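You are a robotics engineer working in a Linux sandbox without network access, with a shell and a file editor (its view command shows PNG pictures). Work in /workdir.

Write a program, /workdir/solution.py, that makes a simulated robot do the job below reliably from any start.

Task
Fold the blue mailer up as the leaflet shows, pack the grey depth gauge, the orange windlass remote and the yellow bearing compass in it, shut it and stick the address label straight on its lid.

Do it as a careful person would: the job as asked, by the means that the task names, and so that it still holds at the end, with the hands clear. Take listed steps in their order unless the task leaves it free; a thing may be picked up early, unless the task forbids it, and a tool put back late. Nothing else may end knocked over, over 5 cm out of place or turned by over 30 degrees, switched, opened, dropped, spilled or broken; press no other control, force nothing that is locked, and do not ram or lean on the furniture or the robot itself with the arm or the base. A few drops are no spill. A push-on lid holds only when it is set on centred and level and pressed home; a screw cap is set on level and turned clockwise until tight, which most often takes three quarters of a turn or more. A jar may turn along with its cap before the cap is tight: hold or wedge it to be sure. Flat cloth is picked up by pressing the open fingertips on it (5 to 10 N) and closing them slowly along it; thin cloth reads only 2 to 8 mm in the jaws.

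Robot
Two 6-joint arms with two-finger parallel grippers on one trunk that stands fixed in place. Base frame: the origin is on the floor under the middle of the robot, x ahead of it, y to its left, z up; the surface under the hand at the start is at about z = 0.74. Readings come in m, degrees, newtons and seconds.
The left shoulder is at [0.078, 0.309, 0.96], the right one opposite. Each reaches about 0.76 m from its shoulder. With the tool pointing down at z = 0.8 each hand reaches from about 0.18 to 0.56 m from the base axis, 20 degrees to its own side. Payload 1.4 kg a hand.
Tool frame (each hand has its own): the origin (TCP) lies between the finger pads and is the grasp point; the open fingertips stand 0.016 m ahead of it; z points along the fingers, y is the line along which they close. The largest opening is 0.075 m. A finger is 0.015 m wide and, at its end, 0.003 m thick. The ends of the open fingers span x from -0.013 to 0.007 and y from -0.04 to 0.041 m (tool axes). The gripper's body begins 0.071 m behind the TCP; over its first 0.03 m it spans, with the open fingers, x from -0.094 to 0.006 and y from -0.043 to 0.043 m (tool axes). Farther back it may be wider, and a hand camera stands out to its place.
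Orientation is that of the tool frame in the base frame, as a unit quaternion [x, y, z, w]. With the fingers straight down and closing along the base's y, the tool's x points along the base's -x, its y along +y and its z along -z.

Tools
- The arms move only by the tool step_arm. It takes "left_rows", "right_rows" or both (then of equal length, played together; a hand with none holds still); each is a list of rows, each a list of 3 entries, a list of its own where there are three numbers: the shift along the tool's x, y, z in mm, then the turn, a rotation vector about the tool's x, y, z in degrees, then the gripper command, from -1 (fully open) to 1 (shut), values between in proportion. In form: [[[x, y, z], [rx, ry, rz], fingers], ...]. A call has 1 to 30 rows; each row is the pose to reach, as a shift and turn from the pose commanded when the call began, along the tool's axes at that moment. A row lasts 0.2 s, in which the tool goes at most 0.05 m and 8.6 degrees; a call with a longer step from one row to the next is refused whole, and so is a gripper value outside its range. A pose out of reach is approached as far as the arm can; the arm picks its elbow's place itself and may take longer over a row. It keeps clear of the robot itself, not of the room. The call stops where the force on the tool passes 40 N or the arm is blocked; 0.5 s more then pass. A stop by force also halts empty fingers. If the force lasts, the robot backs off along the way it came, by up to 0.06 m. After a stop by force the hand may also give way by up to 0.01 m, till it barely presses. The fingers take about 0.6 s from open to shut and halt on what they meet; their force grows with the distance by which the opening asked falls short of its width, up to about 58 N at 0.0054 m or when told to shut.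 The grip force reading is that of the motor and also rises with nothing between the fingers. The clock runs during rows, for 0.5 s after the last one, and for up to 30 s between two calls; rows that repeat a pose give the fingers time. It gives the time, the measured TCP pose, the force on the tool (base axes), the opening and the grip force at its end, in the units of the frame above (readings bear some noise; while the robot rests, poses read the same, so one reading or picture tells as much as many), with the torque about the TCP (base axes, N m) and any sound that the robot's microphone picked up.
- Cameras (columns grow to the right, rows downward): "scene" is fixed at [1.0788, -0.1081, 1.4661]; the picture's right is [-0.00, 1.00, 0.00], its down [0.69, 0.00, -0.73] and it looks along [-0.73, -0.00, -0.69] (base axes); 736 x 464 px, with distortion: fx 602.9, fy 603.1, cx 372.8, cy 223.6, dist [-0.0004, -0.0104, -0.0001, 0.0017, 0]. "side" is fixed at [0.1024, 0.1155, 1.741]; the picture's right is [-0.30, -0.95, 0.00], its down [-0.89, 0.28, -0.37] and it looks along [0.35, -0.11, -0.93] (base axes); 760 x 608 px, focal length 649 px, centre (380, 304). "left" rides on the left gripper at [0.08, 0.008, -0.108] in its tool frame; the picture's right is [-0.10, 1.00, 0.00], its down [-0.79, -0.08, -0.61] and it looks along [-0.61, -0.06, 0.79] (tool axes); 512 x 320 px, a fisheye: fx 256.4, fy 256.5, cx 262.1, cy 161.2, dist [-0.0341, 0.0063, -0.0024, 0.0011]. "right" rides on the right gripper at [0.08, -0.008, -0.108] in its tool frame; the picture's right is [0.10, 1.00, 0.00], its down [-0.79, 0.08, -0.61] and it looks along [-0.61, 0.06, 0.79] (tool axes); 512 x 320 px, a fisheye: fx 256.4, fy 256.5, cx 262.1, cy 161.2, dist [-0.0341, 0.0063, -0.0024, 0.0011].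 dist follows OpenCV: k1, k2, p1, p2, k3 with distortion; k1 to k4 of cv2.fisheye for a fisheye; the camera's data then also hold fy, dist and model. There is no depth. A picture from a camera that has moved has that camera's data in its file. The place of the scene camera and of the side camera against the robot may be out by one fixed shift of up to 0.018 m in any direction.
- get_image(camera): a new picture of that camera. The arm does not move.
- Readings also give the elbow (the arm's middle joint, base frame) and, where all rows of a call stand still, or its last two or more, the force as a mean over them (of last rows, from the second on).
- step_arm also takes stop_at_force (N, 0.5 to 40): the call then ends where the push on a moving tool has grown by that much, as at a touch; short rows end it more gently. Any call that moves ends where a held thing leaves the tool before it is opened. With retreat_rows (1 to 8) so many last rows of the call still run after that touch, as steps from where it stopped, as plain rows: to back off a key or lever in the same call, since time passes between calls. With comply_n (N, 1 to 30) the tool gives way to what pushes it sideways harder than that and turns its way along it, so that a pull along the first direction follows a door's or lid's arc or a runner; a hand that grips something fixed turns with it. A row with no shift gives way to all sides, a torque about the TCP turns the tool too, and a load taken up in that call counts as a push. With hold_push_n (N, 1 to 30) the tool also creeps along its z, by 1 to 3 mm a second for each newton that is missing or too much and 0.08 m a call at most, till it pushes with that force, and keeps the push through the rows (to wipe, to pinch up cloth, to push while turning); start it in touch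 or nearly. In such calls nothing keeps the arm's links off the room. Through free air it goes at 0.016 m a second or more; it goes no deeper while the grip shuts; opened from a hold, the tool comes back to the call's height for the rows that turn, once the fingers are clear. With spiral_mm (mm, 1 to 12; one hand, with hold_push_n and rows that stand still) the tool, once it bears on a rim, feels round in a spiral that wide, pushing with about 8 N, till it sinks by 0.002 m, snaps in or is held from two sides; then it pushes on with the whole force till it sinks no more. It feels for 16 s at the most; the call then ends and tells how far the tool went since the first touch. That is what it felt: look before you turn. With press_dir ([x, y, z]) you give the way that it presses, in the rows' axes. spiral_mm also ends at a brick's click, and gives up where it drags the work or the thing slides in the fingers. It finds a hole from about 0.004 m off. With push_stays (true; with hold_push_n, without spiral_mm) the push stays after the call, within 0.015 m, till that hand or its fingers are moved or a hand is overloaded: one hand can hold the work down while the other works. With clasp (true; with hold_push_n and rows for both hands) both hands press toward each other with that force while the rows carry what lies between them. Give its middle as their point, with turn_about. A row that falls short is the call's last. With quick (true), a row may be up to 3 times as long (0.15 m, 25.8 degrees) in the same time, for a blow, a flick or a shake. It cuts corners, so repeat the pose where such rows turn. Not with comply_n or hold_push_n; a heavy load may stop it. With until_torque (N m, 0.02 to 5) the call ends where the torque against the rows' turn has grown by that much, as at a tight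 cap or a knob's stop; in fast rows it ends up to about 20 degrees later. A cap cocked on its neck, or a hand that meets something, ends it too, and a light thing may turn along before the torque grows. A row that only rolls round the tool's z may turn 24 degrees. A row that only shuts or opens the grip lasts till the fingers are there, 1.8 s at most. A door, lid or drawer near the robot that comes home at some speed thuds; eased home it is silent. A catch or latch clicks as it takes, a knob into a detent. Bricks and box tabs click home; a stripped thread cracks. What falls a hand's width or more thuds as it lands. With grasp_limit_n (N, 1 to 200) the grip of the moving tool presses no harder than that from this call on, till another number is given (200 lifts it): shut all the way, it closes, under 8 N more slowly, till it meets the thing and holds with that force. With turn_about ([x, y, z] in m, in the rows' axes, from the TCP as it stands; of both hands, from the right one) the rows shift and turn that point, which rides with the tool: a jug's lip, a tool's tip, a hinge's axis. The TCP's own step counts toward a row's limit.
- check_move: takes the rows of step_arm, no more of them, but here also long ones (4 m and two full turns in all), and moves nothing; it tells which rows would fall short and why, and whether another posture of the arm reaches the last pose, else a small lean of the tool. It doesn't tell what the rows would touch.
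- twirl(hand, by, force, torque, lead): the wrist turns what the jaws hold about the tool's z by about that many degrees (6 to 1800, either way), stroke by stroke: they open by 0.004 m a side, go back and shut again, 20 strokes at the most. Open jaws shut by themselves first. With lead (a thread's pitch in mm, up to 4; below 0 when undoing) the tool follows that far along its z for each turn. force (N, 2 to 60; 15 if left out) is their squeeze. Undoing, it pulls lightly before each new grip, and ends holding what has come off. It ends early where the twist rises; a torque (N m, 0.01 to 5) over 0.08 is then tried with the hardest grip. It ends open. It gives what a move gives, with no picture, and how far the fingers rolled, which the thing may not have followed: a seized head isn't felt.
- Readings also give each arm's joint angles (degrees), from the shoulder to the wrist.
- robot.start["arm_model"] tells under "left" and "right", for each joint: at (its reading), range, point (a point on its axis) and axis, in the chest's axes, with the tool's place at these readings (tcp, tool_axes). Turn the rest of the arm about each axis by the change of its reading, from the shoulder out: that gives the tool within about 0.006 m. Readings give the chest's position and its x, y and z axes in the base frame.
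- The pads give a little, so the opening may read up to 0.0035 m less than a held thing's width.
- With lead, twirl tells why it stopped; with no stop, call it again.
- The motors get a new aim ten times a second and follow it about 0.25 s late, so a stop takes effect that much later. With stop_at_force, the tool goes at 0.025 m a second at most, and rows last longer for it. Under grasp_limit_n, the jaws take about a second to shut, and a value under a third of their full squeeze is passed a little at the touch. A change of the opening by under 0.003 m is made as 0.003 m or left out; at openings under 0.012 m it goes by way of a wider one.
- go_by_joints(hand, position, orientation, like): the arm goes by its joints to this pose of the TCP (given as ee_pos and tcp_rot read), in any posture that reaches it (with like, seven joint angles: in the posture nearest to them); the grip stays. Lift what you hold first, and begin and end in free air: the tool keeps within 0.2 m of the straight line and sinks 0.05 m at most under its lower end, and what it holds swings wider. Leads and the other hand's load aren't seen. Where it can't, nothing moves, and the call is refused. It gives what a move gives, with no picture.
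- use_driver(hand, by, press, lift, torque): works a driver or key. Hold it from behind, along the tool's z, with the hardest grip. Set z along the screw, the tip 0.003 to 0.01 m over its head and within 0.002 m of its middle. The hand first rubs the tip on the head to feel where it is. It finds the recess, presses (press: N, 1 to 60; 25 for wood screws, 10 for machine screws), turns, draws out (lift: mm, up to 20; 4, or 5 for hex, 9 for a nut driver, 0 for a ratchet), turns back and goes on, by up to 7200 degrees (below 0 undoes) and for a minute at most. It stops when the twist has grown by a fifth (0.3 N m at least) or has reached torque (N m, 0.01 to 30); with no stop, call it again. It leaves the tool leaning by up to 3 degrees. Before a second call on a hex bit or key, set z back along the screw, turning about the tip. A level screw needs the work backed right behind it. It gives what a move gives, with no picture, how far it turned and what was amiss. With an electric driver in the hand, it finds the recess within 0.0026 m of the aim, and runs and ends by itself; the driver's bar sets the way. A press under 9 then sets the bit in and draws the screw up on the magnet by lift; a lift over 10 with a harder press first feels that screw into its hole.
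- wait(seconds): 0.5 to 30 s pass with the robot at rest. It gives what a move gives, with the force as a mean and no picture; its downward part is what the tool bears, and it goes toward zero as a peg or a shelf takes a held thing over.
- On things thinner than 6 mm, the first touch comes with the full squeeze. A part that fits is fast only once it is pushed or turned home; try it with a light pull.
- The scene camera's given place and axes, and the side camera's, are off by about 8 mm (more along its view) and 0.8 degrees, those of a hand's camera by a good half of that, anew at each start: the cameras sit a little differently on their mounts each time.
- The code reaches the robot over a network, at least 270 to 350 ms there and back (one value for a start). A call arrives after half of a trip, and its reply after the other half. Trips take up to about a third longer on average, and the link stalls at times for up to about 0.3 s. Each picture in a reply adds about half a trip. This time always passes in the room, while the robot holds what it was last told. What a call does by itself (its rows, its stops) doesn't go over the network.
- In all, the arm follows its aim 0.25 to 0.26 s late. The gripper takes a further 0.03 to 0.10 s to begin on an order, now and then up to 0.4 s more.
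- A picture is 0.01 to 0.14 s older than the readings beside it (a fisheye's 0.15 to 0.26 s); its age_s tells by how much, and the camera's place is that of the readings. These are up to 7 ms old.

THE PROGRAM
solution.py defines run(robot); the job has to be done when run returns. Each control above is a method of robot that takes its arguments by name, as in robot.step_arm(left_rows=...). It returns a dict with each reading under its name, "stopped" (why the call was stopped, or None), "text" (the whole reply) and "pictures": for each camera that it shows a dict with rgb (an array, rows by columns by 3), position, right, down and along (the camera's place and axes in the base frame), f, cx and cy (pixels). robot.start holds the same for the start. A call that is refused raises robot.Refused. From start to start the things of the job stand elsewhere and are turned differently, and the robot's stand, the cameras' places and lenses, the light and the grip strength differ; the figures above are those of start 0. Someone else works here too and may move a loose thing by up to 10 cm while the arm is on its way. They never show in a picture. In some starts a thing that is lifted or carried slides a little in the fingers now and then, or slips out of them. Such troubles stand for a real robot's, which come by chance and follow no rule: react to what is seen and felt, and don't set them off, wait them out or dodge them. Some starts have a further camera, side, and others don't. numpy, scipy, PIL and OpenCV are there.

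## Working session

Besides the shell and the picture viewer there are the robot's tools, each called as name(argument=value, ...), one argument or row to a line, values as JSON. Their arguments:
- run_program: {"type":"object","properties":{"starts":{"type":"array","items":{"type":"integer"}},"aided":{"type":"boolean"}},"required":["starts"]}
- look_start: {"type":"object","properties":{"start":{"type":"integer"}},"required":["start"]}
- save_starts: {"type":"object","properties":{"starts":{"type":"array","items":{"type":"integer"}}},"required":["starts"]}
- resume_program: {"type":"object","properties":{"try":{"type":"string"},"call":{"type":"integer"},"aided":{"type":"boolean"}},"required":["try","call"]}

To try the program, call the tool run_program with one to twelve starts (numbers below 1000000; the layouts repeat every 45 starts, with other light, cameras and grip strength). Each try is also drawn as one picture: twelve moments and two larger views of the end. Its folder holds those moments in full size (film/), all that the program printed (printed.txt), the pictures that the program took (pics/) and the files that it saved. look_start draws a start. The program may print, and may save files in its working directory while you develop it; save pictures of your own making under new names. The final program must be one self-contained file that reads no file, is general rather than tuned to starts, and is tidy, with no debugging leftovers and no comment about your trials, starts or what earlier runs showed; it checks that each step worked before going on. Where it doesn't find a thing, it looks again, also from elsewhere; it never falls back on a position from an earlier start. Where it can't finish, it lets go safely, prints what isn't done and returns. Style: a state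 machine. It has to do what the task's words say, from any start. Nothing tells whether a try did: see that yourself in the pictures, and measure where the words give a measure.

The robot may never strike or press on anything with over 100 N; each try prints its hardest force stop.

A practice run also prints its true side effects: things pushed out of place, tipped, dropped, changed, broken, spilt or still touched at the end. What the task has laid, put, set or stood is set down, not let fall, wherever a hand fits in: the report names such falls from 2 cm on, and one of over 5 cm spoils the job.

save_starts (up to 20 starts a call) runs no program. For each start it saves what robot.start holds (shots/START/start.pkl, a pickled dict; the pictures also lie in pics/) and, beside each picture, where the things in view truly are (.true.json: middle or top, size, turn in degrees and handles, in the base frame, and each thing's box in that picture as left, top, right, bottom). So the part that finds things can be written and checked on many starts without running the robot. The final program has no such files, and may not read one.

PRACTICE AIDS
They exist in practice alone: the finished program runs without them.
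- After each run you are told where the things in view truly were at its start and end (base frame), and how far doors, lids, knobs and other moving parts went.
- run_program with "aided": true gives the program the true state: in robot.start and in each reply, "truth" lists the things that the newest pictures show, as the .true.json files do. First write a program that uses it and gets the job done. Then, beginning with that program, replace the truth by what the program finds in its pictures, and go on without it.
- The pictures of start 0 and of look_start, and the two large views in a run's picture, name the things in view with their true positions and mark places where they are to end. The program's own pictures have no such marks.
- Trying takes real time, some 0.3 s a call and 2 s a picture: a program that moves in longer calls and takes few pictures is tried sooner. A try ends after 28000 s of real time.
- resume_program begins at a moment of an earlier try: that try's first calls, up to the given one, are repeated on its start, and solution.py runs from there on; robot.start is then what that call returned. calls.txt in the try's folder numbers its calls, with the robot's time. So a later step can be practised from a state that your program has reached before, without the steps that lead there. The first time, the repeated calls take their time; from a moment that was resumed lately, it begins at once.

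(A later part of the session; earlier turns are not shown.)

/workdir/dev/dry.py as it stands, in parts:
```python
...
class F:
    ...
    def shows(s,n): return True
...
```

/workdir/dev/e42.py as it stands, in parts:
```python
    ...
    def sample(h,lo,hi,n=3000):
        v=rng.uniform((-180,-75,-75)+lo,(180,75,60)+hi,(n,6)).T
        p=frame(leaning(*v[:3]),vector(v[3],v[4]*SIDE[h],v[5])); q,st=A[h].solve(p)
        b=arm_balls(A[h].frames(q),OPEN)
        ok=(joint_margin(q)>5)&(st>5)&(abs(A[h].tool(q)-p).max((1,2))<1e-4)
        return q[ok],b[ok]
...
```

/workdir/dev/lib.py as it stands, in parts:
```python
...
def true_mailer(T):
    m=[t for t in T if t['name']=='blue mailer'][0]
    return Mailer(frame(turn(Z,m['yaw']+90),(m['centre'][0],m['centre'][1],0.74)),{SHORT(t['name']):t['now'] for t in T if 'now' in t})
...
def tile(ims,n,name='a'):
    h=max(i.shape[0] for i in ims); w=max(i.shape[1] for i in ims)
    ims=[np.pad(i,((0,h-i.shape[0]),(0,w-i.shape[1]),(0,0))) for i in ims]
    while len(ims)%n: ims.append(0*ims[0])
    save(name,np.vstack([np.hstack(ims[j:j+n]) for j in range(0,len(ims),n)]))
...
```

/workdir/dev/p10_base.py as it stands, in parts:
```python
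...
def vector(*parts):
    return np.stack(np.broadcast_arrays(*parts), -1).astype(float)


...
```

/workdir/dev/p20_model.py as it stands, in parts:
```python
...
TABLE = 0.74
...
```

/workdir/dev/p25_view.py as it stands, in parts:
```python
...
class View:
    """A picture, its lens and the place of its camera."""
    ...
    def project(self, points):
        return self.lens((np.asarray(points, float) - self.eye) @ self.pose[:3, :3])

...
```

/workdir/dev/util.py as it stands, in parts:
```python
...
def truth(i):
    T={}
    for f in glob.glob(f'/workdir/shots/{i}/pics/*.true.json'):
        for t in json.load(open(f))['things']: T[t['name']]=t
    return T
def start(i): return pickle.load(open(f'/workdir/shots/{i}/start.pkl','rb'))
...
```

```bash
cd /workdir/dev; cat p42_room.py p45_eyes.py
```

```text
# ---------------------------------------------------------------- keeping clear
# Margins are scaled so that 0 is a touch or a limit and 1 is comfortable.

BERTH = np.r_[np.clip(0.25 * (TIP - SHUT_HAND[:, 2]), 0.004, 0.012), np.full(sum(len(b) for _, b in ARM), 0.015)]
FINGERS, FINGERTIPS = np.flatnonzero(JAW), np.flatnonzero(SHUT_HAND[:, 2] > 0.005)
FAR = 0.03


def nearby(columns, corners):
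    """The indices of the balls, given as rows of x, y, z and radius, that may be near the hull of the corners."""
    low, high = corners.min(0) - FAR, corners.max(0) + FAR
    near = np.flatnonzero(columns[2] - columns[3] < high[2])
    for k in (1, 0):
        near = near[abs(columns[k, near] - (low[k] + high[k]) / 2) - columns[3, near] < (high[k] - low[k]) / 2]
    return near


def clearance(balls, others):
    """The least gap between each of a stack of sets of balls and one other set."""
    if others.ndim > 2:
        return ball_gap(balls, others)
    columns = balls.reshape(-1, 4).T.astype(np.float32, order='C')
    gaps = np.full(columns.shape[1], 2 * FAR)
    for radius in np.unique(others[:, 3]):
        centres = others[others[:, 3] == radius, :3].astype(np.float32)
        near = nearby(columns, np.vstack([centres - radius, centres + radius]))
        own = columns.take(near, 1)
        squares = (np.c_[-2 * centres, (centres ** 2).sum(1)] @ np.vstack([own[:3], np.ones_like(own[0])])).min(0)
        gaps[near] = np.minimum(gaps[near], np.sqrt(abs(squares + (own[:3] ** 2).sum(0))) - radius - own[3])
    return gaps.reshape(balls.shape[:-1]).min(-1)


def card_gaps(balls, frames, spared=()):
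    """For each ball the gap to the nearest panel; the panels that are spared do not count for the fingers."""
    columns, corners = balls.reshape(-1, 4).T.copy(), carry(frames[LOOP_PANEL], LOOP_PLACE)
    gaps, index = np.full(columns.shape[1], FAR), nearby(columns, corners)
    columns, finger = columns.take(index, 1), index % balls.shape[-2] < len(FINGERS)
    for k, (name, m, bounds) in enumerate(zip(NAMES, frames, BOUNDS)):
        near = nearby(columns, corners[LOOP_PANEL == k])
        near = near[~finger[near]] if name in spared else near
        local = m[:3, :3].T @ (columns[:3].take(near, 1) - m[:3, 3:])
        beside, above = (bounds[:, :2] @ local[:2] - bounds[:, 2:]).max(0), abs(local[2] - CARD / 2) - CARD / 2
        gap = np.hypot(np.maximum(beside, 0), np.maximum(above, 0)) - columns[3, near]
        gaps[index[near]] = np.minimum(gaps[index[near]], gap)
    return gaps.reshape(balls.shape[:-1])


class Posture:
    """An arm at some true joint angles: where it is, and where the robot's own guard takes it to be."""

    def __init__(self, arm, joints, opening, load=0, held=None):
        aim = arm.reading_at(joints) + load
        frames = arm.true.frames(joints)
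        self.margin = (joint_margin(aim) - 1.5) / 10
        self.balls, self.told = arm_balls(frames, opening), arm_balls(arm.nominal.frames(aim), opening)
        self.held = None if held is None else moved_balls(frames[..., 6, :, :], held)

    def margin_to(self, other):
        gap = np.minimum(clearance(self.balls, other.balls) - 0.002, clearance(self.told, other.told) - 0.007)
        if self.held is not None:
            gap = np.minimum(gap, clearance(self.held, other.balls))
        return gap / 0.015


class Room:
    """What the arms must keep clear of: the table, the robot itself, and boxes around the things on the table."""

    def __init__(self):
        self.boxes = {}

    def add(self, name, place, half):
        corners = np.array([(x, y, z) for x in (-1, 1) for y in (-1, 1) for z in (-1, 1)]) * half
        self.boxes[name] = (inverse(place), np.array(half), carry(place, corners))

    def remove(self, *names):
        for name in names:
            self.boxes.pop(name, None)

    def gaps(self, balls):
        """For each ball the gap to the nearest box."""
        flat = balls.reshape(-1, 4)
        columns, gaps = flat.T.copy(), np.minimum(box_gaps(flat, *BASE), FAR)
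        for back, half, corners in self.boxes.values():
            near = nearby(columns, corners)
            gaps[near] = np.minimum(gaps[near], box_gaps(moved_balls(back, flat[near]), (0, 0, 0), half))
        return gaps.reshape(balls.shape[:-1])

    def margins(self, posture, card, other, touch=(), moved=np.eye(4)):
        """[..., 6]: margins to the joints' ends, the robot, the other arm, the things, the table and the (moved) card."""
        balls, told = posture.balls, posture.told[..., :HAND, :]
        own = np.minimum(box_gaps(told, *BASE), box_gaps(told, *TRUNK)).min(-1)
        own = np.minimum(own, ball_gap(told, posture.told[..., HAND:HAND + 6, :])) - 0.007
        things, table = self.gaps(balls) - 0.002, balls[..., 2] - balls[..., 3] - TABLE
        panels = card_gaps(moved_balls(inverse(moved), balls), card, touch)
        if touch:
            table[..., FINGERTIPS] = panels[..., FINGERTIPS] = 1
        things, table, panels = ((gaps / BERTH).min(-1) for gaps in (things, table, panels))
        if posture.held is not None:
            held = posture.held
            things = np.minimum(things, self.gaps(held).min(-1) / 0.012)
            table = np.minimum(table, (held[..., 2] - held[..., 3] - TABLE).min(-1) / 0.012)
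            panels = np.minimum(panels, card_gaps(held, card).min(-1) / 0.012)
        return vector(posture.margin, own / 0.012, 2 if other is None else posture.margin_to(other), things, table, panels)

    def route(self, arm, end, opening, card, other, held=None):
        """True joint angles to go through from where the arm is to end, or None."""
        def margin(joints):
            return self.margins(Posture(arm, joints, opening, held=held), card, other)[..., 1:].min(-1)

        ends = np.array([arm.joints_at(arm.goal), end])
        end_poses, end_margins = arm.true.tool(ends), margin(ends) - 0.15

        def clear(a, b):
            joints = np.linspace(a, b, int(abs(b - a).sum() / 2.5) + 3)
            way, angle = apart(arm.true.tool(joints)[:, None], end_poses)
            return (margin(joints) > np.minimum((end_margins + 12 * way + 0.01 * angle).min(1), 1.3)).all()

        if clear(*ends):
            return [end]
        random = np.random.default_rng(0)
        trees = [[[ends[0]]], [[end]]]
        for attempt in range(400):
            own, facing = trees[attempt % 2], trees[1 - attempt % 2]
            branch = own[int(random.random() ** 2 * len(own))]
            pose = arm.true.tool(branch[-1])
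            way = unit(random.normal(size=3) * min(1.0, attempt / 20) + Z - pose[:3, 2]) * random.uniform(0.03, 0.2)
            joints, stretch = arm.true.solve(shift(*way) @ pose)
            if len(branch) > 1:
                joints[3:] += random.random() ** 2 * (facing[0][0] - joints)[3:]
            joints = np.clip(joints, JOINT_LOW + 10, JOINT_HIGH - 10)
            if stretch < 3 or not clear(branch[-1], joints):
                continue
            own.append(branch + [joints])
            for far in sorted(facing, key=lambda b: abs(b[-1] - joints).sum())[:3]:
                if clear(joints, far[-1]):
                    path = own[-1] + far[::-1]
                    return (path[::-1] if attempt % 2 else path)[1:]
        return None


def optimise(rate, low, high, random, count=240, rounds=5):
    """The best of many tries within the bounds; rate gives the score of each row of a stack of them."""
    low, high = np.array(low, float), np.array(high, float)
    tries = random.uniform(low, high, (2 * count, len(low)))
    scores = rate(tries)
    for k in range(rounds):
        best = np.argsort(-scores)[:max(4, 30 >> k)]
        noise = random.normal(size=(count, len(low))) * (high - low) * 0.16 * 0.65 ** k
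        new = np.clip(tries[random.choice(best, count)] + noise * (random.random(noise.shape) < 0.7), low, high)
        tries, scores = np.vstack([tries[best], new]), np.r_[scores[best], rate(new)]
    return tries[scores.argmax()], scores.max()


# ---------------------------------------------------------------- looking

def own_hand_mask(view, tool, opening):
    """Where a hand camera's picture shows the hand itself."""
    finger = np.array([(0.007, 0, 0.016), (0.007, 0.003, 0.016), (-0.005, 0, 0.016), (-0.005, 0.003, 0.016),
                       (0.007, 0.007, -0.018), (0.007, 0.022, -0.055), (0.007, 0.022, -0.068), (0.007, 0, -0.068),
                       (-0.05, 0, -0.033), (-0.094, 0, -0.05), (-0.094, 0, -0.068)]) + (0, opening / 2, 0)
    palm = np.array([(x, y, z) for x in (-0.094, 0.008) for y in (-0.05, 0, 0.05) for z in (-0.062, -0.1)])
    mask = np.zeros(view.size[::-1], np.uint8)
    for part in (finger, finger * (1, -1, 1), palm):
        cv2.fillConvexPoly(mask, cv2.convexHull(view.project(carry(tool, part)).round().astype(np.int32)), 1)
    return cv2.dilate(mask, np.ones((7, 7), np.uint8))


def rim_mask(view):
    """The black corners of a fisheye's picture."""
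    rim = cv2.morphologyEx((view.smooth.max(2) < 14).astype(np.uint8), cv2.MORPH_OPEN, np.ones((5, 5), np.uint8))
    rim[:, 70:-70] = 0
    return cv2.dilate(rim, np.ones((7, 7), np.uint8))


class Eyes:
    """Takes pictures with the cameras' corrected places, and calibrates the arms and cameras on the flat blank."""

    ERROR_DOUBT = np.array([(1, 1, 1, 3, 2.5, 2.5), (0, 0.05, 0.12, 0.2, 0.2, 0)])
    STAND_DOUBT = np.array([0.01, 0.008, 0.006, 0.01, 0.02, 0.001])
    MOUNT_DOUBT = np.array([0.004, 0.004, 0.008, 0.007, 0.007, 0.007])

    def __init__(self, motion):
        self.robot, self.arms = motion.robot, motion.arms
        self.fixed = {name: None for name in self.robot.start['pictures'] if name not in SIDE}
        self.calibrated, self.last = False, {}

    def arms_before(self, camera):
        margin = (0, 0, 0, 0.008 if self.calibrated else 0.02)
        return np.vstack([arm_balls(arm.true.frames(arm.joints), arm.opening) + margin
                          for hand, arm in self.arms.items() if hand != camera])

    def views(self, *cameras):
        return [self.view(camera) for camera in cameras]

    def view(self, camera):
        view = self.last[camera] = View(self.robot.get_image(camera=camera)['pictures'][camera])
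        view.camera, view.robot = camera, self.arms_before(camera)
        if camera in SIDE:
            arm = self.arms[camera]
            arm.seen = np.zeros(6)
            view.reading = arm.reading
            view.nominal = inverse(arm.nominal.tool(arm.reading)) @ view.pose
            view.pose = arm.pose @ view.nominal @ arm.mount
            view.mask = own_hand_mask(view, arm.pose, arm.opening) | rim_mask(view)
            view.slack = (joint_twists(arm.true.frames(arm.joints)).T * np.radians(SLACK) if self.calibrated
                          else free_twists(view.eye, 0.012, 3))
        elif self.fixed[camera] is None:
            view.slack = free_twists(view.eye, 0.008, 0.6)
        else:
            view.pose, view.slack = self.fixed[camera], free_twists(view.eye, 0.001, 0.1)
        return view

    def imagine(self, hand, tools, opening):
        """The views, but for their pictures, that a hand's camera would have at these poses of the tool."""
        views, robot = [copy.copy(self.last[hand]) for _ in tools], self.arms_before(hand)
        for view, tool in zip(views, tools):
            view.pose, view.robot = tool @ view.nominal @ self.arms[hand].mount, robot
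            view.mask = own_hand_mask(view, tool, opening) if view is views[0] else views[0].mask
        return views

    def learn(self, fit):
        """Keeps what a fit shows of where each hand is."""
        for k, view in enumerate(fit.views):
            if view.camera in SIDE and abs(view.reading - self.arms[view.camera].reading).max() < 0.5:
                self.arms[view.camera].seen = SLACK * fit.x[fit.part(2 + k)]

    def calibrate(self, place, views):
        """Finds the joints' errors, the cameras' places and the blank's place, which it returns."""
        sights, fits = [], [Fit(Mailer(place), [view], np.zeros((6, 0)), {}, rounds=11) for view in views]
        views = [fit.views[0] for fit in fits]
        for view, fit in zip(views, fits):
            if view.camera in SIDE and fit.quality > 0.5:
                doubt = view.slack @ np.linalg.inv(fit.information[-6:, -6:] + np.eye(6)) @ view.slack.T
                frames = self.arms[view.camera].nominal.frames(view.reading)
                slack = joint_twists(frames).T * np.radians(SLACK)
                whiten = np.linalg.inv(np.linalg.cholesky(doubt + slack @ slack.T))
                sights.append((view, np.array([np.ones(6), gravity_torque(frames)]), whiten))

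        def unpack(x):
            arms = {hand: (part[:12].reshape(2, 6) * self.ERROR_DOUBT + (0 * SAG, SAG),
                           Linkage(hand, small_motion(part[12:18] * self.STAND_DOUBT)),
                           small_motion(part[18:] * self.MOUNT_DOUBT))
                    for hand, part in zip(SIDE, x[3:].reshape(2, 24))}
            return place @ frame(turn(Z, x[2]), (0.01 * x[0], 0.01 * x[1], 0)) @ inverse(place), arms

        def misfits(x):
            moved, arms = unpack(x)
            rows = []
            for view, terms, whiten in sights:
                errors, linkage, mount = arms[view.camera]
                camera = linkage.tool(view.reading + (errors * terms).sum(0)) @ view.nominal @ mount
                seen = moved @ view.pose
                off = rotvec(seen[:3, :3] @ camera[:3, :3].T)
                rows.append(whiten @ np.r_[seen[:3, 3] - camera[:3, 3] - cross(off, camera[:3, 3]), off])
            return np.array(rows)

        if len(sights) < 10:
            raise Setback('too few of the views show the blank')
        x, weights = np.zeros(51), np.ones((len(sights), 1))
        for _ in range(4):
            x = least_squares(lambda x: np.r_[(misfits(x) * weights).ravel(), x], x, max_nfev=6, x_scale=1.0).x
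            sizes = np.sqrt((misfits(x) ** 2).mean(1))
            weights = 1 / np.sqrt(1 + (sizes[:, None] / 1.5) ** 4)
        good = [view.camera for (view, _, _), misfit in zip(sights, sizes) if misfit < 2]
        if min(good.count(hand) for hand in SIDE) < 5:
            raise Setback('the views of the blank do not agree')
        moved, arms = unpack(x)
        for hand, arm in self.arms.items():
            arm.errors, arm.true, arm.mount = arms[hand]
        for fit in sorted(fits, key=lambda fit: fit.score):
            if fit.views[0].camera in self.fixed:
                self.fixed[fit.views[0].camera] = moved @ fit.views[0].pose
        self.calibrated = True
        return moved @ place
```

```bash
cd /workdir/dev; cat util.py; cat > t80.py <<'EOF'
from lib import *
import sys
ims=[]
for i in eval(sys.argv[1]):
    S=start(i); v=View(S['pictures']['scene'])
    xs,ys=np.arange(0.9,-0.05,-0.004),np.arange(0.6,-0.7,-0.004)
    px=v.project(vector(xs[:,None],ys,TABLE))
    im=v.sample(v.rgb,px)*v.shows(px)[...,None]
    im=np.ascontiguousarray(im.astype(np.uint8))
    for x in (0.1,0.2,0.3): cv2.line(im,(0,int((0.9-x)/0.004)),(12,int((0.9-x)/0.004)),(255,0,0),1); cv2.line(im,(150,int((0.9-x)/0.004)),(162,int((0.9-x)/0.004)),(255,0,0),1)
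    T=truth(i); b=[t for t in T if 'basket' in t['name']]; m=[t for t in T if t['name']=='blue mailer'][0]
    cv2.putText(im,'%d %s m%.2f'%(i,np.round(b[0]['centre'][:2],2) if b else '',m['centre'][0]),(3,14),0,0.45,(255,255,0),1); ims.append(im)
tile(ims,4)
EOF
OMP_NUM_THREADS=1 python3 t80.py "[0,2,4,6,11,13,33,31,12,20,23,36,1,3,5,7]"
```

```text
import json,glob,pickle,os
import numpy as np, cv2
from scipy.spatial.transform import Rotation as Rot
np.set_printoptions(precision=4,suppress=True,linewidth=200)
def truth(i):
    T={}
    for f in glob.glob(f'/workdir/shots/{i}/pics/*.true.json'):
        for t in json.load(open(f))['things']: T[t['name']]=t
    return T
def start(i): return pickle.load(open(f'/workdir/shots/{i}/start.pkl','rb'))
def loadpic(path):
    d=json.load(open(path[:-4]+'.json'))
    d={k:(np.array(v) if isinstance(v,list) else v) for k,v in d.items()}
    d['rgb']=cv2.imread(path)[:,:,::-1].copy()
    return d
def save(name,rgb): cv2.imwrite('/workdir/v/'+name+'.png',np.ascontiguousarray(rgb[:,:,::-1]) if rgb.ndim==3 else rgb)
def gam(im,g=0.6): return (255*(im/255.)**g).astype(np.uint8)
def proj(c,P):
    R=np.array([c['right'],c['down'],c['along']]); X=(np.asarray(P)-c['position'])@R.T
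    fx=c['f']; fy=c.get('fy',fx); d=c.get('dist')
    if c.get('model')=='fisheye':
        r=np.hypot(X[...,0],X[...,1])+1e-12; t=np.arctan2(r,X[...,2]); t2=t*t
        s=t*(1+t2*(d[0]+t2*(d[1]+t2*(d[2]+t2*d[3]))))/r
        x,y=X[...,0]*s,X[...,1]*s
    else:
        x,y=X[...,0]/X[...,2],X[...,1]/X[...,2]
        if d is not None:
            r2=x*x+y*y; k=1+r2*(d[0]+r2*(d[1]+r2*d[4]))
            x,y=x*k+2*d[2]*x*y+d[3]*(r2+2*x*x), y*k+d[2]*(r2+2*y*y)+2*d[3]*x*y
    return np.stack([fx*x+c['cx'],fy*y+c['cy']],-1)Traceback (most recent call last):
  File "/workdir/dev/t80.py", line 11, in <module>
    T=truth(i); b=[t for t in T if 'basket' in t['name']]; m=[t for t in T if t['name']=='blue mailer'][0]
                                               ~^^^^^^^^
TypeError: string indices must be integers, not 'str'
```

View /workdir/v/a.png

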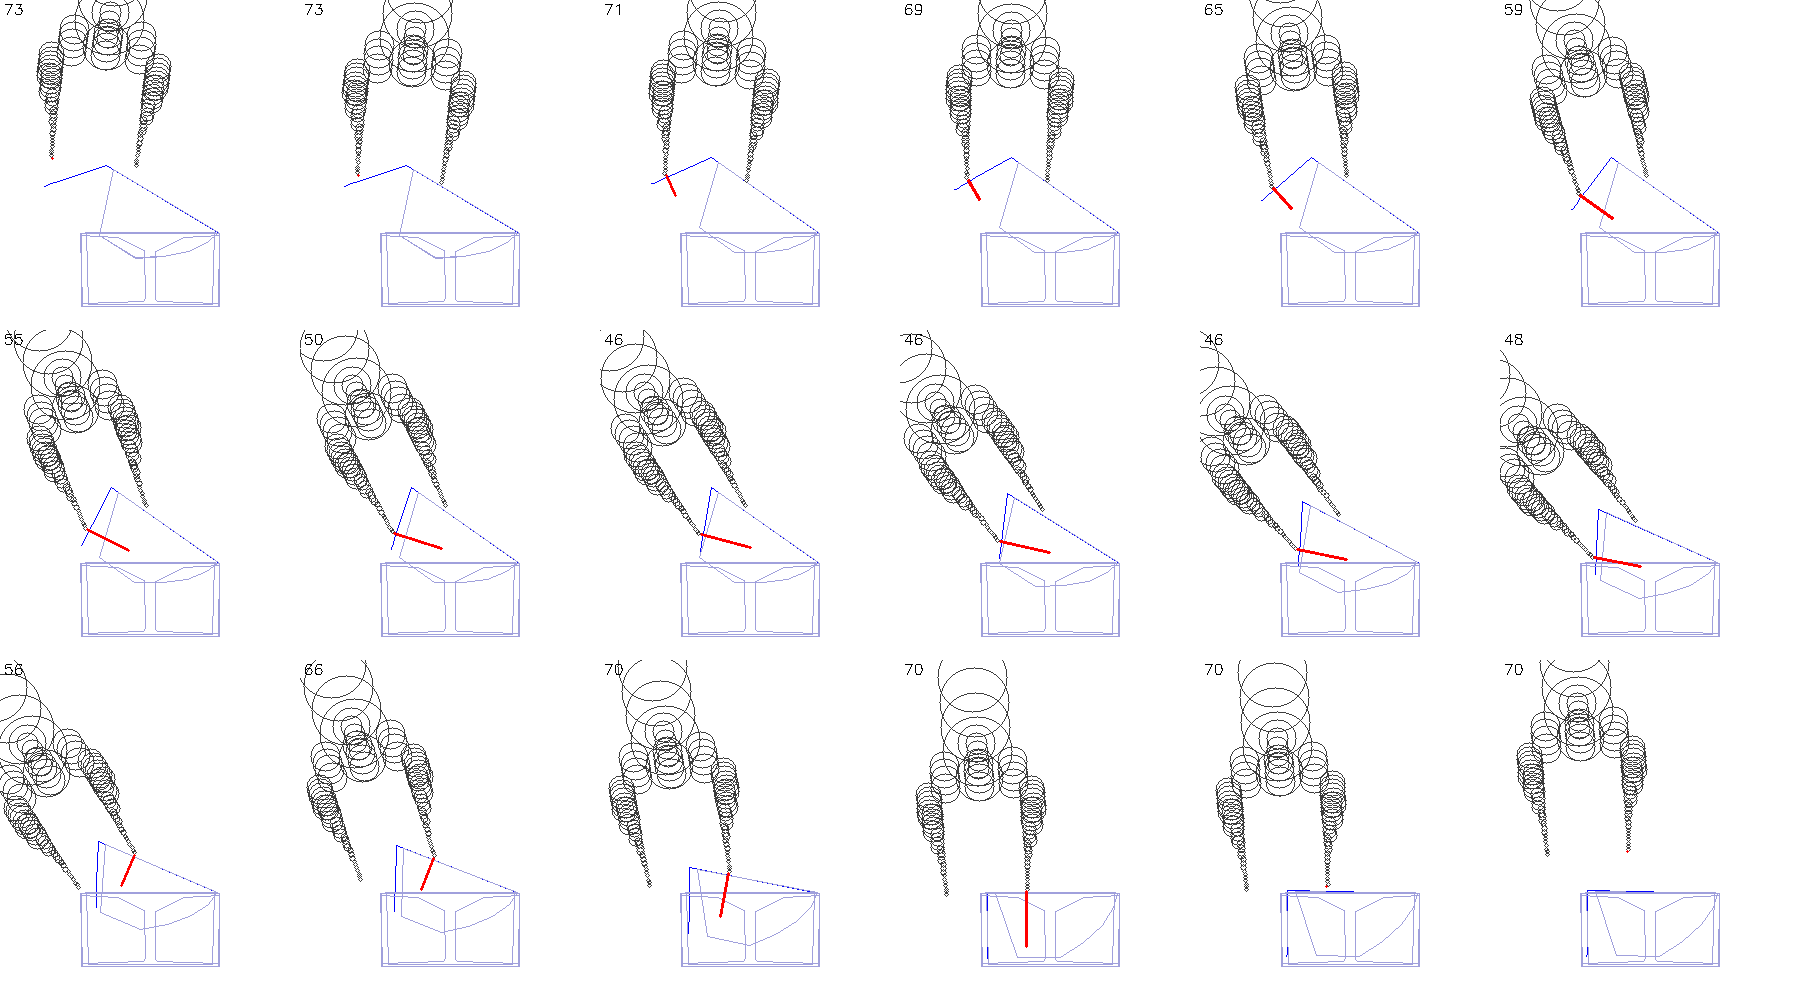

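```bash
cd /workdir/dev; sed -i 's/T=truth(i); b=/T=list(truth(i).values()); b=/' t80.py; OMP_NUM_THREADS=1 python3 t80.py "[0,2,4,6,11,13,33,31,12,20,23,36,1,3,5,7]"
```

```text
(no output)
```

View /workdir/v/a.png

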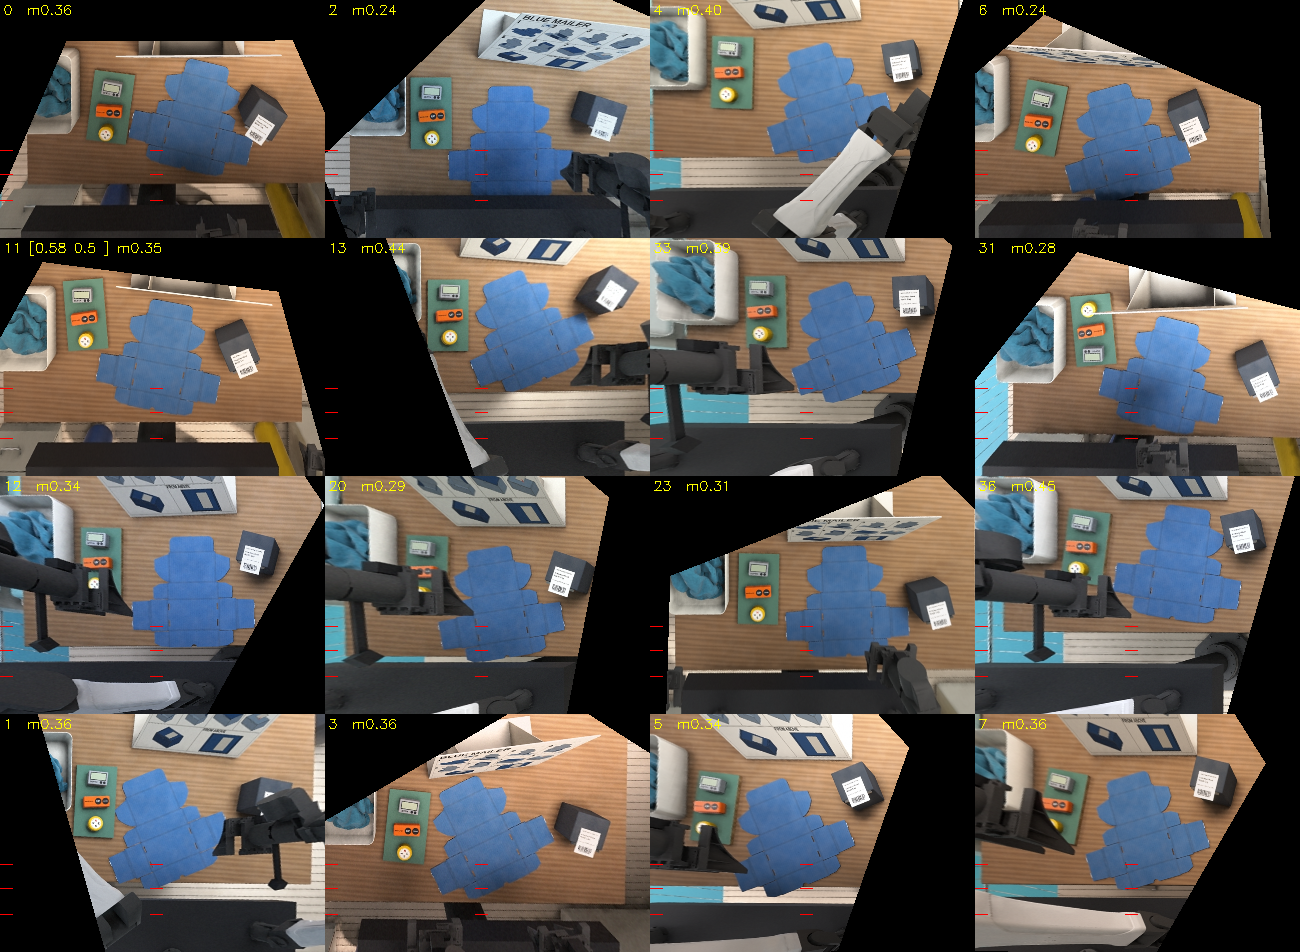

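```bash
cd /workdir/dev; sed -n 1,190p p55_flap.py; sed -n '/^class Step/,/^class Arm/p' p40_arm.py
```

```text
# ---------------------------------------------------------------- ways to fold a flap
# Each of these builds a manoeuvre from a few numbers, or a stack of manoeuvres from arrays of them.

FINGER_RIM = np.array([(x, side * np.interp(-z, (-0.016, 0, 0.03, 0.055), (0.0025, 0.004, 0.012, 0.022)), z)
                       for z in np.arange(TIP, -0.05, -0.003) for x in (0.007, z - 0.021) for side in (1, -1)])
CREASE_MOMENTS, TABLE_FRICTION = (0.6, 1.1), 0.6


def depth_inside(name, points, way=None):
    """How far points of the flat blank lie inside a panel, or how far it is from them to its outline along a way."""
    bounds = BOUNDS[NAMES.index(name)]
    bounds = bounds[size(bounds[:, :2]) > 0]
    depths = bounds[:, 2] - points[..., :2] @ bounds[:, :2].T
    if way is not None:
        depths = depths / np.maximum(way[..., :2] @ bounds[:, :2].T, 0.01)
    return depths.min(-1)


class Flap:
    """A panel's own frame: x runs out from its crease, y along the crease, z out of its inner face."""

    def __init__(self, mailer, name):
        _, point, axis, outline = PANELS[name]
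        self.flat = frame(np.array([cross(Z, axis), -axis, Z]).T, point)
        self.frame, self.name = mailer.panel(name) @ self.flat, name
        self.axes, self.run = self.frame[:3, :3], -axis.sum()
        own = (outline - point[:2]) @ self.flat[:2, :2]
        self.length, self.moment = own[:, 0].max(), CREASE_MOMENTS[abs(axis).argmax()] * np.ptp(own[:, 1])
        self.middle = self.run * own[:, 1].mean()

    def point(self, along, out, up=0.0):
        """along is the blank's u or v, whichever runs along the crease."""
        return carry(self.frame, vector(out, self.run * along, up))

    def folding(self, degrees):
        """The motion of the flap when it is folded further."""
        return hinge(self.frame[:3, 3], -self.axes[:, 1], degrees)

    def inside(self, along, out, way=None):
        return depth_inside(self.name, carry(self.flat, vector(out, self.run * along, 0)),
                            None if way is None else turned(self.flat, way))


def corner(lean):
    """The x of the fingertip's corner that leads when the tool leans about its y."""
    return 0.0005 - 0.0055 * np.tanh(lean / 3)


def sign(x):
    return np.where(x < 0, -1.0, 1.0)


def backed_off(pose, distance):
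    return pose @ shift(0, 0, -distance)


def edge_pinch(mailer, name, along, flip, lean, top):
    """Lifts a flap by top degrees: one fingertip bears down on its crease while the other squeezes its edge."""
    flap, flip, press, rest = Flap(mailer.folded({name: 0}), name), sign(flip), 17, mailer.folds[name]
    span = flap.length * math.cos(math.radians(rest)) + 0.004
    touch = [n for n in NAMES if CARRIED[NAMES.index(n), NAMES.index(name)]]

    def step(angle=0, out=0.0, tilt=0, height=0.0, force=0.0, share=0.0, told=None, card=None, opening=span):
        rotation = flap.axes @ turn(Y, math.degrees(CARD / span) + tilt) @ leaning(-90 * flip, 0, lean)
        foot = flap.point(along, opening - 0.005 + out, height - CARD / 2)
        pose = flap.folding(angle) @ tool_at(rotation, foot, vector(corner(lean), flip * opening / 2, TIP))
        at = carry(pose, vector(corner(lean), flip * opening * (share - 0.5), TIP))
        return Step(pose, opening, -force * Z, at, card, touch, told)

    if rest < 3:
        hover = step(0, 0.005, 3, 0.015, card=mailer)
        land = [step(0, 0.005, 3), step(0, 0.005, 3, 0, 2, 1), step(0, -0.001, 3, 0, 0.5, 1), step(force=3, share=0.5),
                step(force=press, share=0.15, card=mailer)]
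    else:
        wide = min(span + 0.01, OPEN)
        hover = step(height=0.015 + flap.length * math.sin(math.radians(rest)), card=mailer, opening=wide)
        land = [step(0, 0, -2, 0.002, opening=wide), step(0, 0, -2, 0.002, press, card=mailer, opening=wide)]
    return Manoeuvre(
        liking=top / 60 - (lean / 50) ** 2, hover=[hover], land=land,
        squeeze=[step(force=press, share=0.15 * (rest < 3), told=span / 2)] * 3,
        lift=[step(top * k / 12, force=press, told=span / 2, card=mailer if k % 6 == 0 else None) for k in range(1, 13)],
        leave=[step(top, force=press / 2, told=OPEN), step(top, told=OPEN, card=mailer),
               step(top, height=0.035 + 0.6 * flap.length * math.sin(math.radians(rest)), told=OPEN, card=mailer)])


def springs_to(top):
    """Where a crease comes to rest after it was held at top degrees for a while."""
    return 0.59 * top - 4


def bending(mailer, *legs):
    """The mailer's states on the way through these folds, each with the share of its full moment that each crease has."""
    rest, most, now, states = dict(mailer.folds), dict(mailer.folds), mailer.folds, []
    for leg in legs:
        count = 1 + int(max(abs(angle - now[name]) for name, angle in leg.items()) / 24)
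        for share in np.arange(1, count + 1) / count:
            state = mailer.folded(now | {name: now[name] + share * (angle - now[name]) for name, angle in leg.items()})
            for name, angle in state.folds.items():
                most[name] = max(most[name], angle)
                rest[name] = min(max(rest[name], springs_to(most[name])), angle)
                state.efforts[name] = (angle - rest[name]) / 42
            states.append(state)
        now = states[-1].folds
    return states


def crank(mailer, name, creases, fold, ease, press, along, out, slant, flip, gap=0.022):
    """Takes a flap by its faces and leads it through the states of fold and of ease, bearing down meanwhile.

    creases are those that bend, from the flap inward; the last one takes the downward push.
    """
    first, touch, heading = Flap(mailer, name), [name], turn(Z, slant)
    depth = np.clip(first.inside(along, out, heading[..., 0]), 0, 0.06)
    held = tool_at(heading @ turn(Y, 90) @ leaning(90 * sign(flip)), vector(out, first.run * along, 0))

    def step(state, loaded=True, opening=CARD, told=0, back=0.0):
        pose = Flap(state, name).frame @ backed_off(held, back)
        if not loaded:
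            return Step(pose, opening, card=state, touch=touch, told=told)
        outer, root = Flap(state, creases[0]), Flap(state, creases[-1])
        at, foot = (f.point((pose[..., :3, 3] - f.frame[:3, 3]) @ f.axes[:, 1] * f.run, 0) for f in (outer, root))
        own, inner = (state.efforts[f.name] * f.moment for f in (outer, root))
        down = -press * max(state.efforts.values()) * Z
        return Step(pose, opening, (inner - own) / root.length * root.axes[:, 2] + down, at, state, touch, told,
                    cross(foot - at, down) - own * outer.axes[:, 1])

    last = (fold + ease)[-1]
    return Manoeuvre(
        margins=[(first.inside(along, out) - 0.008) / 0.005, (0.045 - depth) / 0.015],
        hover=[Step(first.frame @ backed_off(held, depth + 0.014), gap, card=mailer)],
        enter=[step(mailer, False, gap, gap)], shut=[Step(first.frame @ held, CARD, told=0)] * 2,
        work=[step(state) for state in fold], ease=[step(state) for state in ease],
        leave=[step(last, False, gap, gap, back) for back in (0, 0, depth + 0.016)])


def bearing(flap, rotation, along, depth, clear=0.0):
    """The pose in which the shut fingers bear on a flap's edge or outer face, where they touch, a margin, and the
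    way that their side runs there. They reach past the edge by depth, or as far as the table lets them."""
    local = flap.axes.T @ rotation
    past = local[..., 2, 2] < 0
    down = unit(vector(np.where(past, local[..., 0, 2], -1), 0, local[..., 2, 2] * past))
    away = vector(np.maximum(-down[..., 2], 1e-3), 0, np.minimum(down[..., 0], -0.05))
    rim = (FINGER_RIM - (0, 0, TIP)) @ np.swapaxes(local, -1, -2)

    def touching(reach):
        tip = vector(flap.length, flap.run * along, 0) + scaled(down, reach)
        points = rim + tip[..., None, :]
        needed = np.minimum((-CARD / 2 - points[..., 2]) / away[..., 2:], (flap.length - points[..., 0]) / away[..., :1]).max(-1)
        return tip + scaled(away, needed + clear), needed

    (short, _), (tip, needed) = touching(depth - 0.008), touching(depth)
    ramp = turned(flap.axes, unit(tip - short))
    sunk = TABLE - 0.001 - carry(flap.frame, tip)[..., 2] - (rim @ flap.axes[2]).min(-1)
    pose = frame(position=scaled(ramp, np.maximum(sunk, 0) / np.minimum(ramp[..., 2], -0.3))) @ flap.frame @ tool_at(local, tip)
    contact = flap.point(along, flap.length - depth * np.clip(local[..., 2, 2] * 4, 0, 1))
    return pose, contact, np.minimum((-away[..., 2] - 0.3) / 0.35, (0.02 - needed) / 0.008), ramp


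def crease_force(state, name, crease, contact):
    """The force at a point of a panel that just bends a crease."""
    flap, root = Flap(state, name), Flap(state, crease)
    lever = (contact - root.frame[:3, 3]) @ flap.axes[:, 0]
    return scaled(flap.axes[:, 2], root.moment / np.maximum(lever, 0.02))


def push(states, name, crease, along, depth, *angles):
    """Folds a crease through the states, the shut fingers behind a flap; angles are those of the tool at the start and end.

    A flap that leads another crease curls up by itself unless the fingers come under it at a shallow slope.
    The front wall grows stiffer toward the end, where it bends its flat ears back against the side walls.
    """
    begin, end, touch, margins, ramps = np.array(angles[:3]), np.array(angles[3:]), [name], [], []
    folds = [state.folds[crease] for state in states]

    def step(state, clear=0.0, effort=0.0):
        share = (state.folds[crease] - folds[0]) / (max(folds) - folds[0])
        rotation = states[0].place[:3, :3] @ leaning(*(begin + share * (end - begin)))
        pose, contact, margin, ramp = bearing(Flap(state, name), rotation, along, depth, clear)
        margins.append(margin), ramps.append(ramp[..., 2])
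        return Step(pose, 0, effort * crease_force(state, name, crease, contact), contact, state, touch)

    enter, leave = step(states[0], 0.006), step(states[-1], 0.008)
    fold = [step(state, 0, min(1, (angle - folds[0]) / 28) + (name == 'front') * max(0, angle - 135) / 7)
            for state, angle in zip(states[:-1], folds)]
    ease = [step(state, 0, (state.folds[crease] - folds[-1]) / (max(folds) - folds[-1]))
            for state in states[-3::-1] if state.folds[crease] > folds[-1]]
    shallow = (ramps[0] + 0.92) / 0.16 if name != crease else 2
    return Manoeuvre(
class Step:
    """A true pose of the tool with its opening, and the force that the point `at` is to exert there.

    `card` is the mailer as it will then be, `touch` names the panels that the fingers may touch, and `told` is the
    opening asked for where it differs from the one expected. A step that is `loose` does not move with the mailer.
    """

    loose = False

    def __init__(self, pose, opening, force=(0, 0, 0), at=None, card=None, touch=(), told=None, moment=(0, 0, 0)):
        self.pose, self.opening, self.force, self.moment = pose, opening, np.asarray(force, float), np.asarray(moment, float)
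        self.at = carry(pose, (0, 0, TIP)) if at is None else at
        self.card, self.touch, self.told = card, touch, opening if told is None else told

    def boosted(self, factor):
        return Step(self.pose, self.opening, self.force * factor, self.at, self.card, self.touch, self.told, self.moment)

    def moved(self, m):
        m = np.eye(4) if self.loose else m
        return Step(m @ self.pose, self.opening, turned(m, self.force), carry(m, self.at), self.card, self.touch, self.told,
                    turned(m, self.moment))

    def yielding(self, frames):
        """How far each joint's aim has to lie beyond its place for the force."""
        return (joint_torques(frames, self.at, self.force) + (joint_twists(frames)[..., 3:] * self.moment[..., None, :]).sum(-1)) / STIFFNESS


class Arm:
```

```bash
cd /workdir/dev; sed -n 190,310p p55_flap.py
```

```text
    return Manoeuvre(
        margins=[np.min(margins, 0), shallow], liking=-(abs(end - begin).sum(0) / 300) ** 2,
        hover=[Step(backed_off(enter.pose, depth + 0.014), 0, card=states[0], touch=touch)], enter=[enter], fold=fold,
        leave=ease + [leave, Step(backed_off(leave.pose, depth + 0.016), 0, card=states[-1], touch=touch)])


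def wall_parts(side):
    return [side + part for part in (' outer', ' top', ' inner')]


def ears_of(side):
    return [side + ' front ear', side + ' back ear']


def roll(mailer, side, along, lean, tilt):
    """Rolls a raised side wall over the ears and squeezes it shut; one finger leads it and the other backs it.

    The leading fingertip first pushes close to the narrow top strip, so that both of the strip's creases give.
    Their springs then share the bend, which takes the tabs down into their slots.
    """
    outer, top, inner = parts = wall_parts(side)
    flip, base, gap = SIDE[side], Flap(mailer.folded({outer: 0}), outer), 0.034
    rest, touch = np.array([mailer.folds[name] for name in parts]), parts + ears_of(side)

    def state(folds):
        return mailer.folded(dict(zip(parts, folds)))

    def turned_by(degrees):
        return base.axes @ turn(Y, degrees) @ leaning(-90 * flip, 0, lean)

    def leading(folds, out, push, opening=gap, clear=0.0):
        folds = np.maximum(folds, rest)
        card = state(folds)
        flap = Flap(card, inner)
        contact = flap.point(along, out, -CARD / 2 - clear)
        pose = tool_at(turned_by(np.maximum(tilt, min(112 - folds.sum(), 48))), contact,
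                       vector(corner(lean), -flip * (opening / 2 + np.interp(folds.sum(), (150, 190), (0.003, 0.001))), TIP))
        return Step(pose, opening, push * unit(flap.axes[:, 2] - 0.3 * (folds.sum() > 160) * base.axes[:, 0]), contact, card, touch)

    def combing(height, share, folds, opening=gap, down=0.0, told=None, cant=0.0):
        back = base.point(along, CARD / 2, height - CARD / 2)
        pose = tool_at(turned_by(share * tilt - cant), back, vector(corner(lean), flip * opening / 2, TIP))
        return Step(pose, opening, -down * Z - 0.8 * (told is None) * base.axes[:, 0], None, state(folds), touch, told)

    enter, home, thick = leading(rest, 0.012, 0, 0.048, 0.007), (90, 85, 95), 0.0098
    bend = [leading((angle, 0, rest[2] + 3), 0.012, push, opening) for angle, push, opening in
            ((0, 0, 0.048), (60, 0.4, 0.041), (75, 0.7, gap))]
    bend += [leading(folds, out, push) for folds, out, push in (
        ((90, 6, 28), 0.012, 2.2), ((90, 14, 36), 0.014, 3.9), ((90, 30, 42), 0.017, 3.5), ((90, 48, 45), 0.021, 2.9),
        ((90, 64, 48), 0.026, 2.4))]
    return Manoeuvre(
        liking=-((lean + 25) / 50) ** 2 - ((tilt - 24) / 25) ** 2 + 5 * along, snug=0.3,
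        hover=[Step(backed_off(enter.pose, 0.035), enter.opening, card=mailer, touch=touch)], enter=[enter], bend=bend,
        comb=[combing(height, share, folds, down=down) for height, share, folds, down in (
            (0.047, 0.7, (90, 70, 48), 3), (0.042, 0.3, (90, 85, 48), 4), (0.03, 0, (90, 98, 50), 4), (0.015, 0, (90, 98, 58), 3))],
        squeeze=[combing(0.015, 0, folds, opening, 1, cant=1) for opening, folds in ((0.025, (90, 90, 75)), (0.017, home))],
        shut=[combing(0.015, 0, home, thick, told=0, cant=cant) for cant in (1, 1, 5, 5)],
        drag=[combing(height, 0, home, thick, down, 0, 2) for height, down in ((0.015, 0), (0.013, 8), (0.009, 14))],
        again=[combing(height, 0, home, 0.014, cant=1) for height in (0.012, 0.012, 0.018)],
        leave=[combing(height, 0, home, 0.026, told=0.026) for height in (0.012, 0.012, 0.09)])


def seat(mailer, side, along, flip, askew, lean, opening):
    """Presses on the top of a rolled wall with both fingertips, each across it."""
    touch = wall_parts(side) + ears_of(side)
    ridge = Flap(mailer, side + ' top').point(along, 0.0045, -CARD / 2)
    rotation = mailer.place[:3, :3] @ leaning(90 * sign(flip) + askew, 0, lean)

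    def step(up=0.0, force=0.0):
        return Step(tool_at(rotation, ridge + up * Z), opening, -force * Z, None, mailer, touch)

    return Manoeuvre(
        liking=-(askew / 25) ** 2 - (lean / 20) ** 2 - (along / 0.03) ** 2 + 8 * opening,
        hover=[step(0.02)], enter=[step(0.002)], work=[step(0, 6), step(-0.001, 18), step(-0.002, 28)], leave=[step(), step(0.03)])


def bear_down(states, pushes, press, u, v, yaw, lean, opening):
    """Holds the mailer down with both fingertips on one of the panels that lie flat through all the states.

    Only the friction under the fingertips keeps the worker's pushes from swivelling the mailer about them.
    """
    flat = np.all([state.frames()[:, 2, 2] > 0.99 for state in states], 0)
    panels = [name for name in ('floor', 'back', 'lid', 'left outer', 'right outer') if flat[NAMES.index(name)]]
    pose = states[0].place @ tool_at(leaning(yaw, 0, lean), vector(u, v, CARD), vector(corner(lean), 0, TIP))
    across = scaled(turned(turn(Z, yaw), Y)[..., :2], opening / 2 + 0.002)
    tips = vector(u, v) + np.array([across, -across])
    inside = np.max([depth_inside(name, tips).min(0) for name in panels], 0)
    swivel = np.max([abs(cross(step.at - pose[..., :3, 3], step.force)[..., 2] + step.moment[2])
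                     for step in pushes if step.force[2] > -0.7 * size(step.force)], 0, initial=0)
    return Manoeuvre(
        margins=[(inside - 0.003) / 0.006, 2 - 2 * swivel / (TABLE_FRICTION * press * opening / 2)], liking=-0.1 * (abs(v) > 0.1),
        hover=[Step(shift(0, 0, 0.025) @ pose, opening, card=states[0])], enter=[Step(pose, opening)], shut=[],
        work=[Step(pose, opening, -press * Z, card=state, touch=panels) for state in states],
        leave=[Step(pose, opening), Step(shift(0, 0, 0.025) @ pose, opening, card=states[-1])])


def wall_grip(states, side, press, along, depth, lean, flip):
    """Takes the mailer by a finished wall, and carries it or holds it down through the states."""
    first, last = states[0], states[-1]
    if side == 'front':
        touch, thick, yaw, spot = [side], CARD, 0, vector(-0.0625, along, 0.07 - depth)
    else:
        touch = wall_parts(side) + ears_of(side)
        thick, yaw, spot = 0.0095, 90, vector(along, SIDE[side] * 0.1, 0.07 - depth)
    held = tool_at(leaning(yaw + 90 * sign(flip), 0, lean), spot)

    def step(card, opening=thick, told=0, up=0.0, down=0.0):
        return Step(card.place @ shift(0, 0, up) @ held, opening, -down * Z, None, card, touch, told)

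    return Manoeuvre(
        liking=-(lean / 60) ** 2,
        hover=[step(first, 0.03, 0.03, depth + 0.02)], enter=[step(first, 0.03, 0.03)], shut=[step(first)] * 2,
        work=[step(state, down=press) for state in states],
        leave=[step(last), step(last, 0.03, 0.03), step(last, 0.03, 0.03), step(last, 0.03, 0.03, depth + 0.02)])


def stroke(mailer, name, crease, top, end, press, *grip, gap=0.022):
    """Cranks a crease to top degrees by a flap, and eases it back to end."""
    states = bending(mailer, {crease: top}, {crease: end})
    count = 1 + int(np.argmax([state.folds[crease] for state in states]))
    return crank(mailer, name, [crease], states[:count], states[count:], press, *grip, gap=gap)
```

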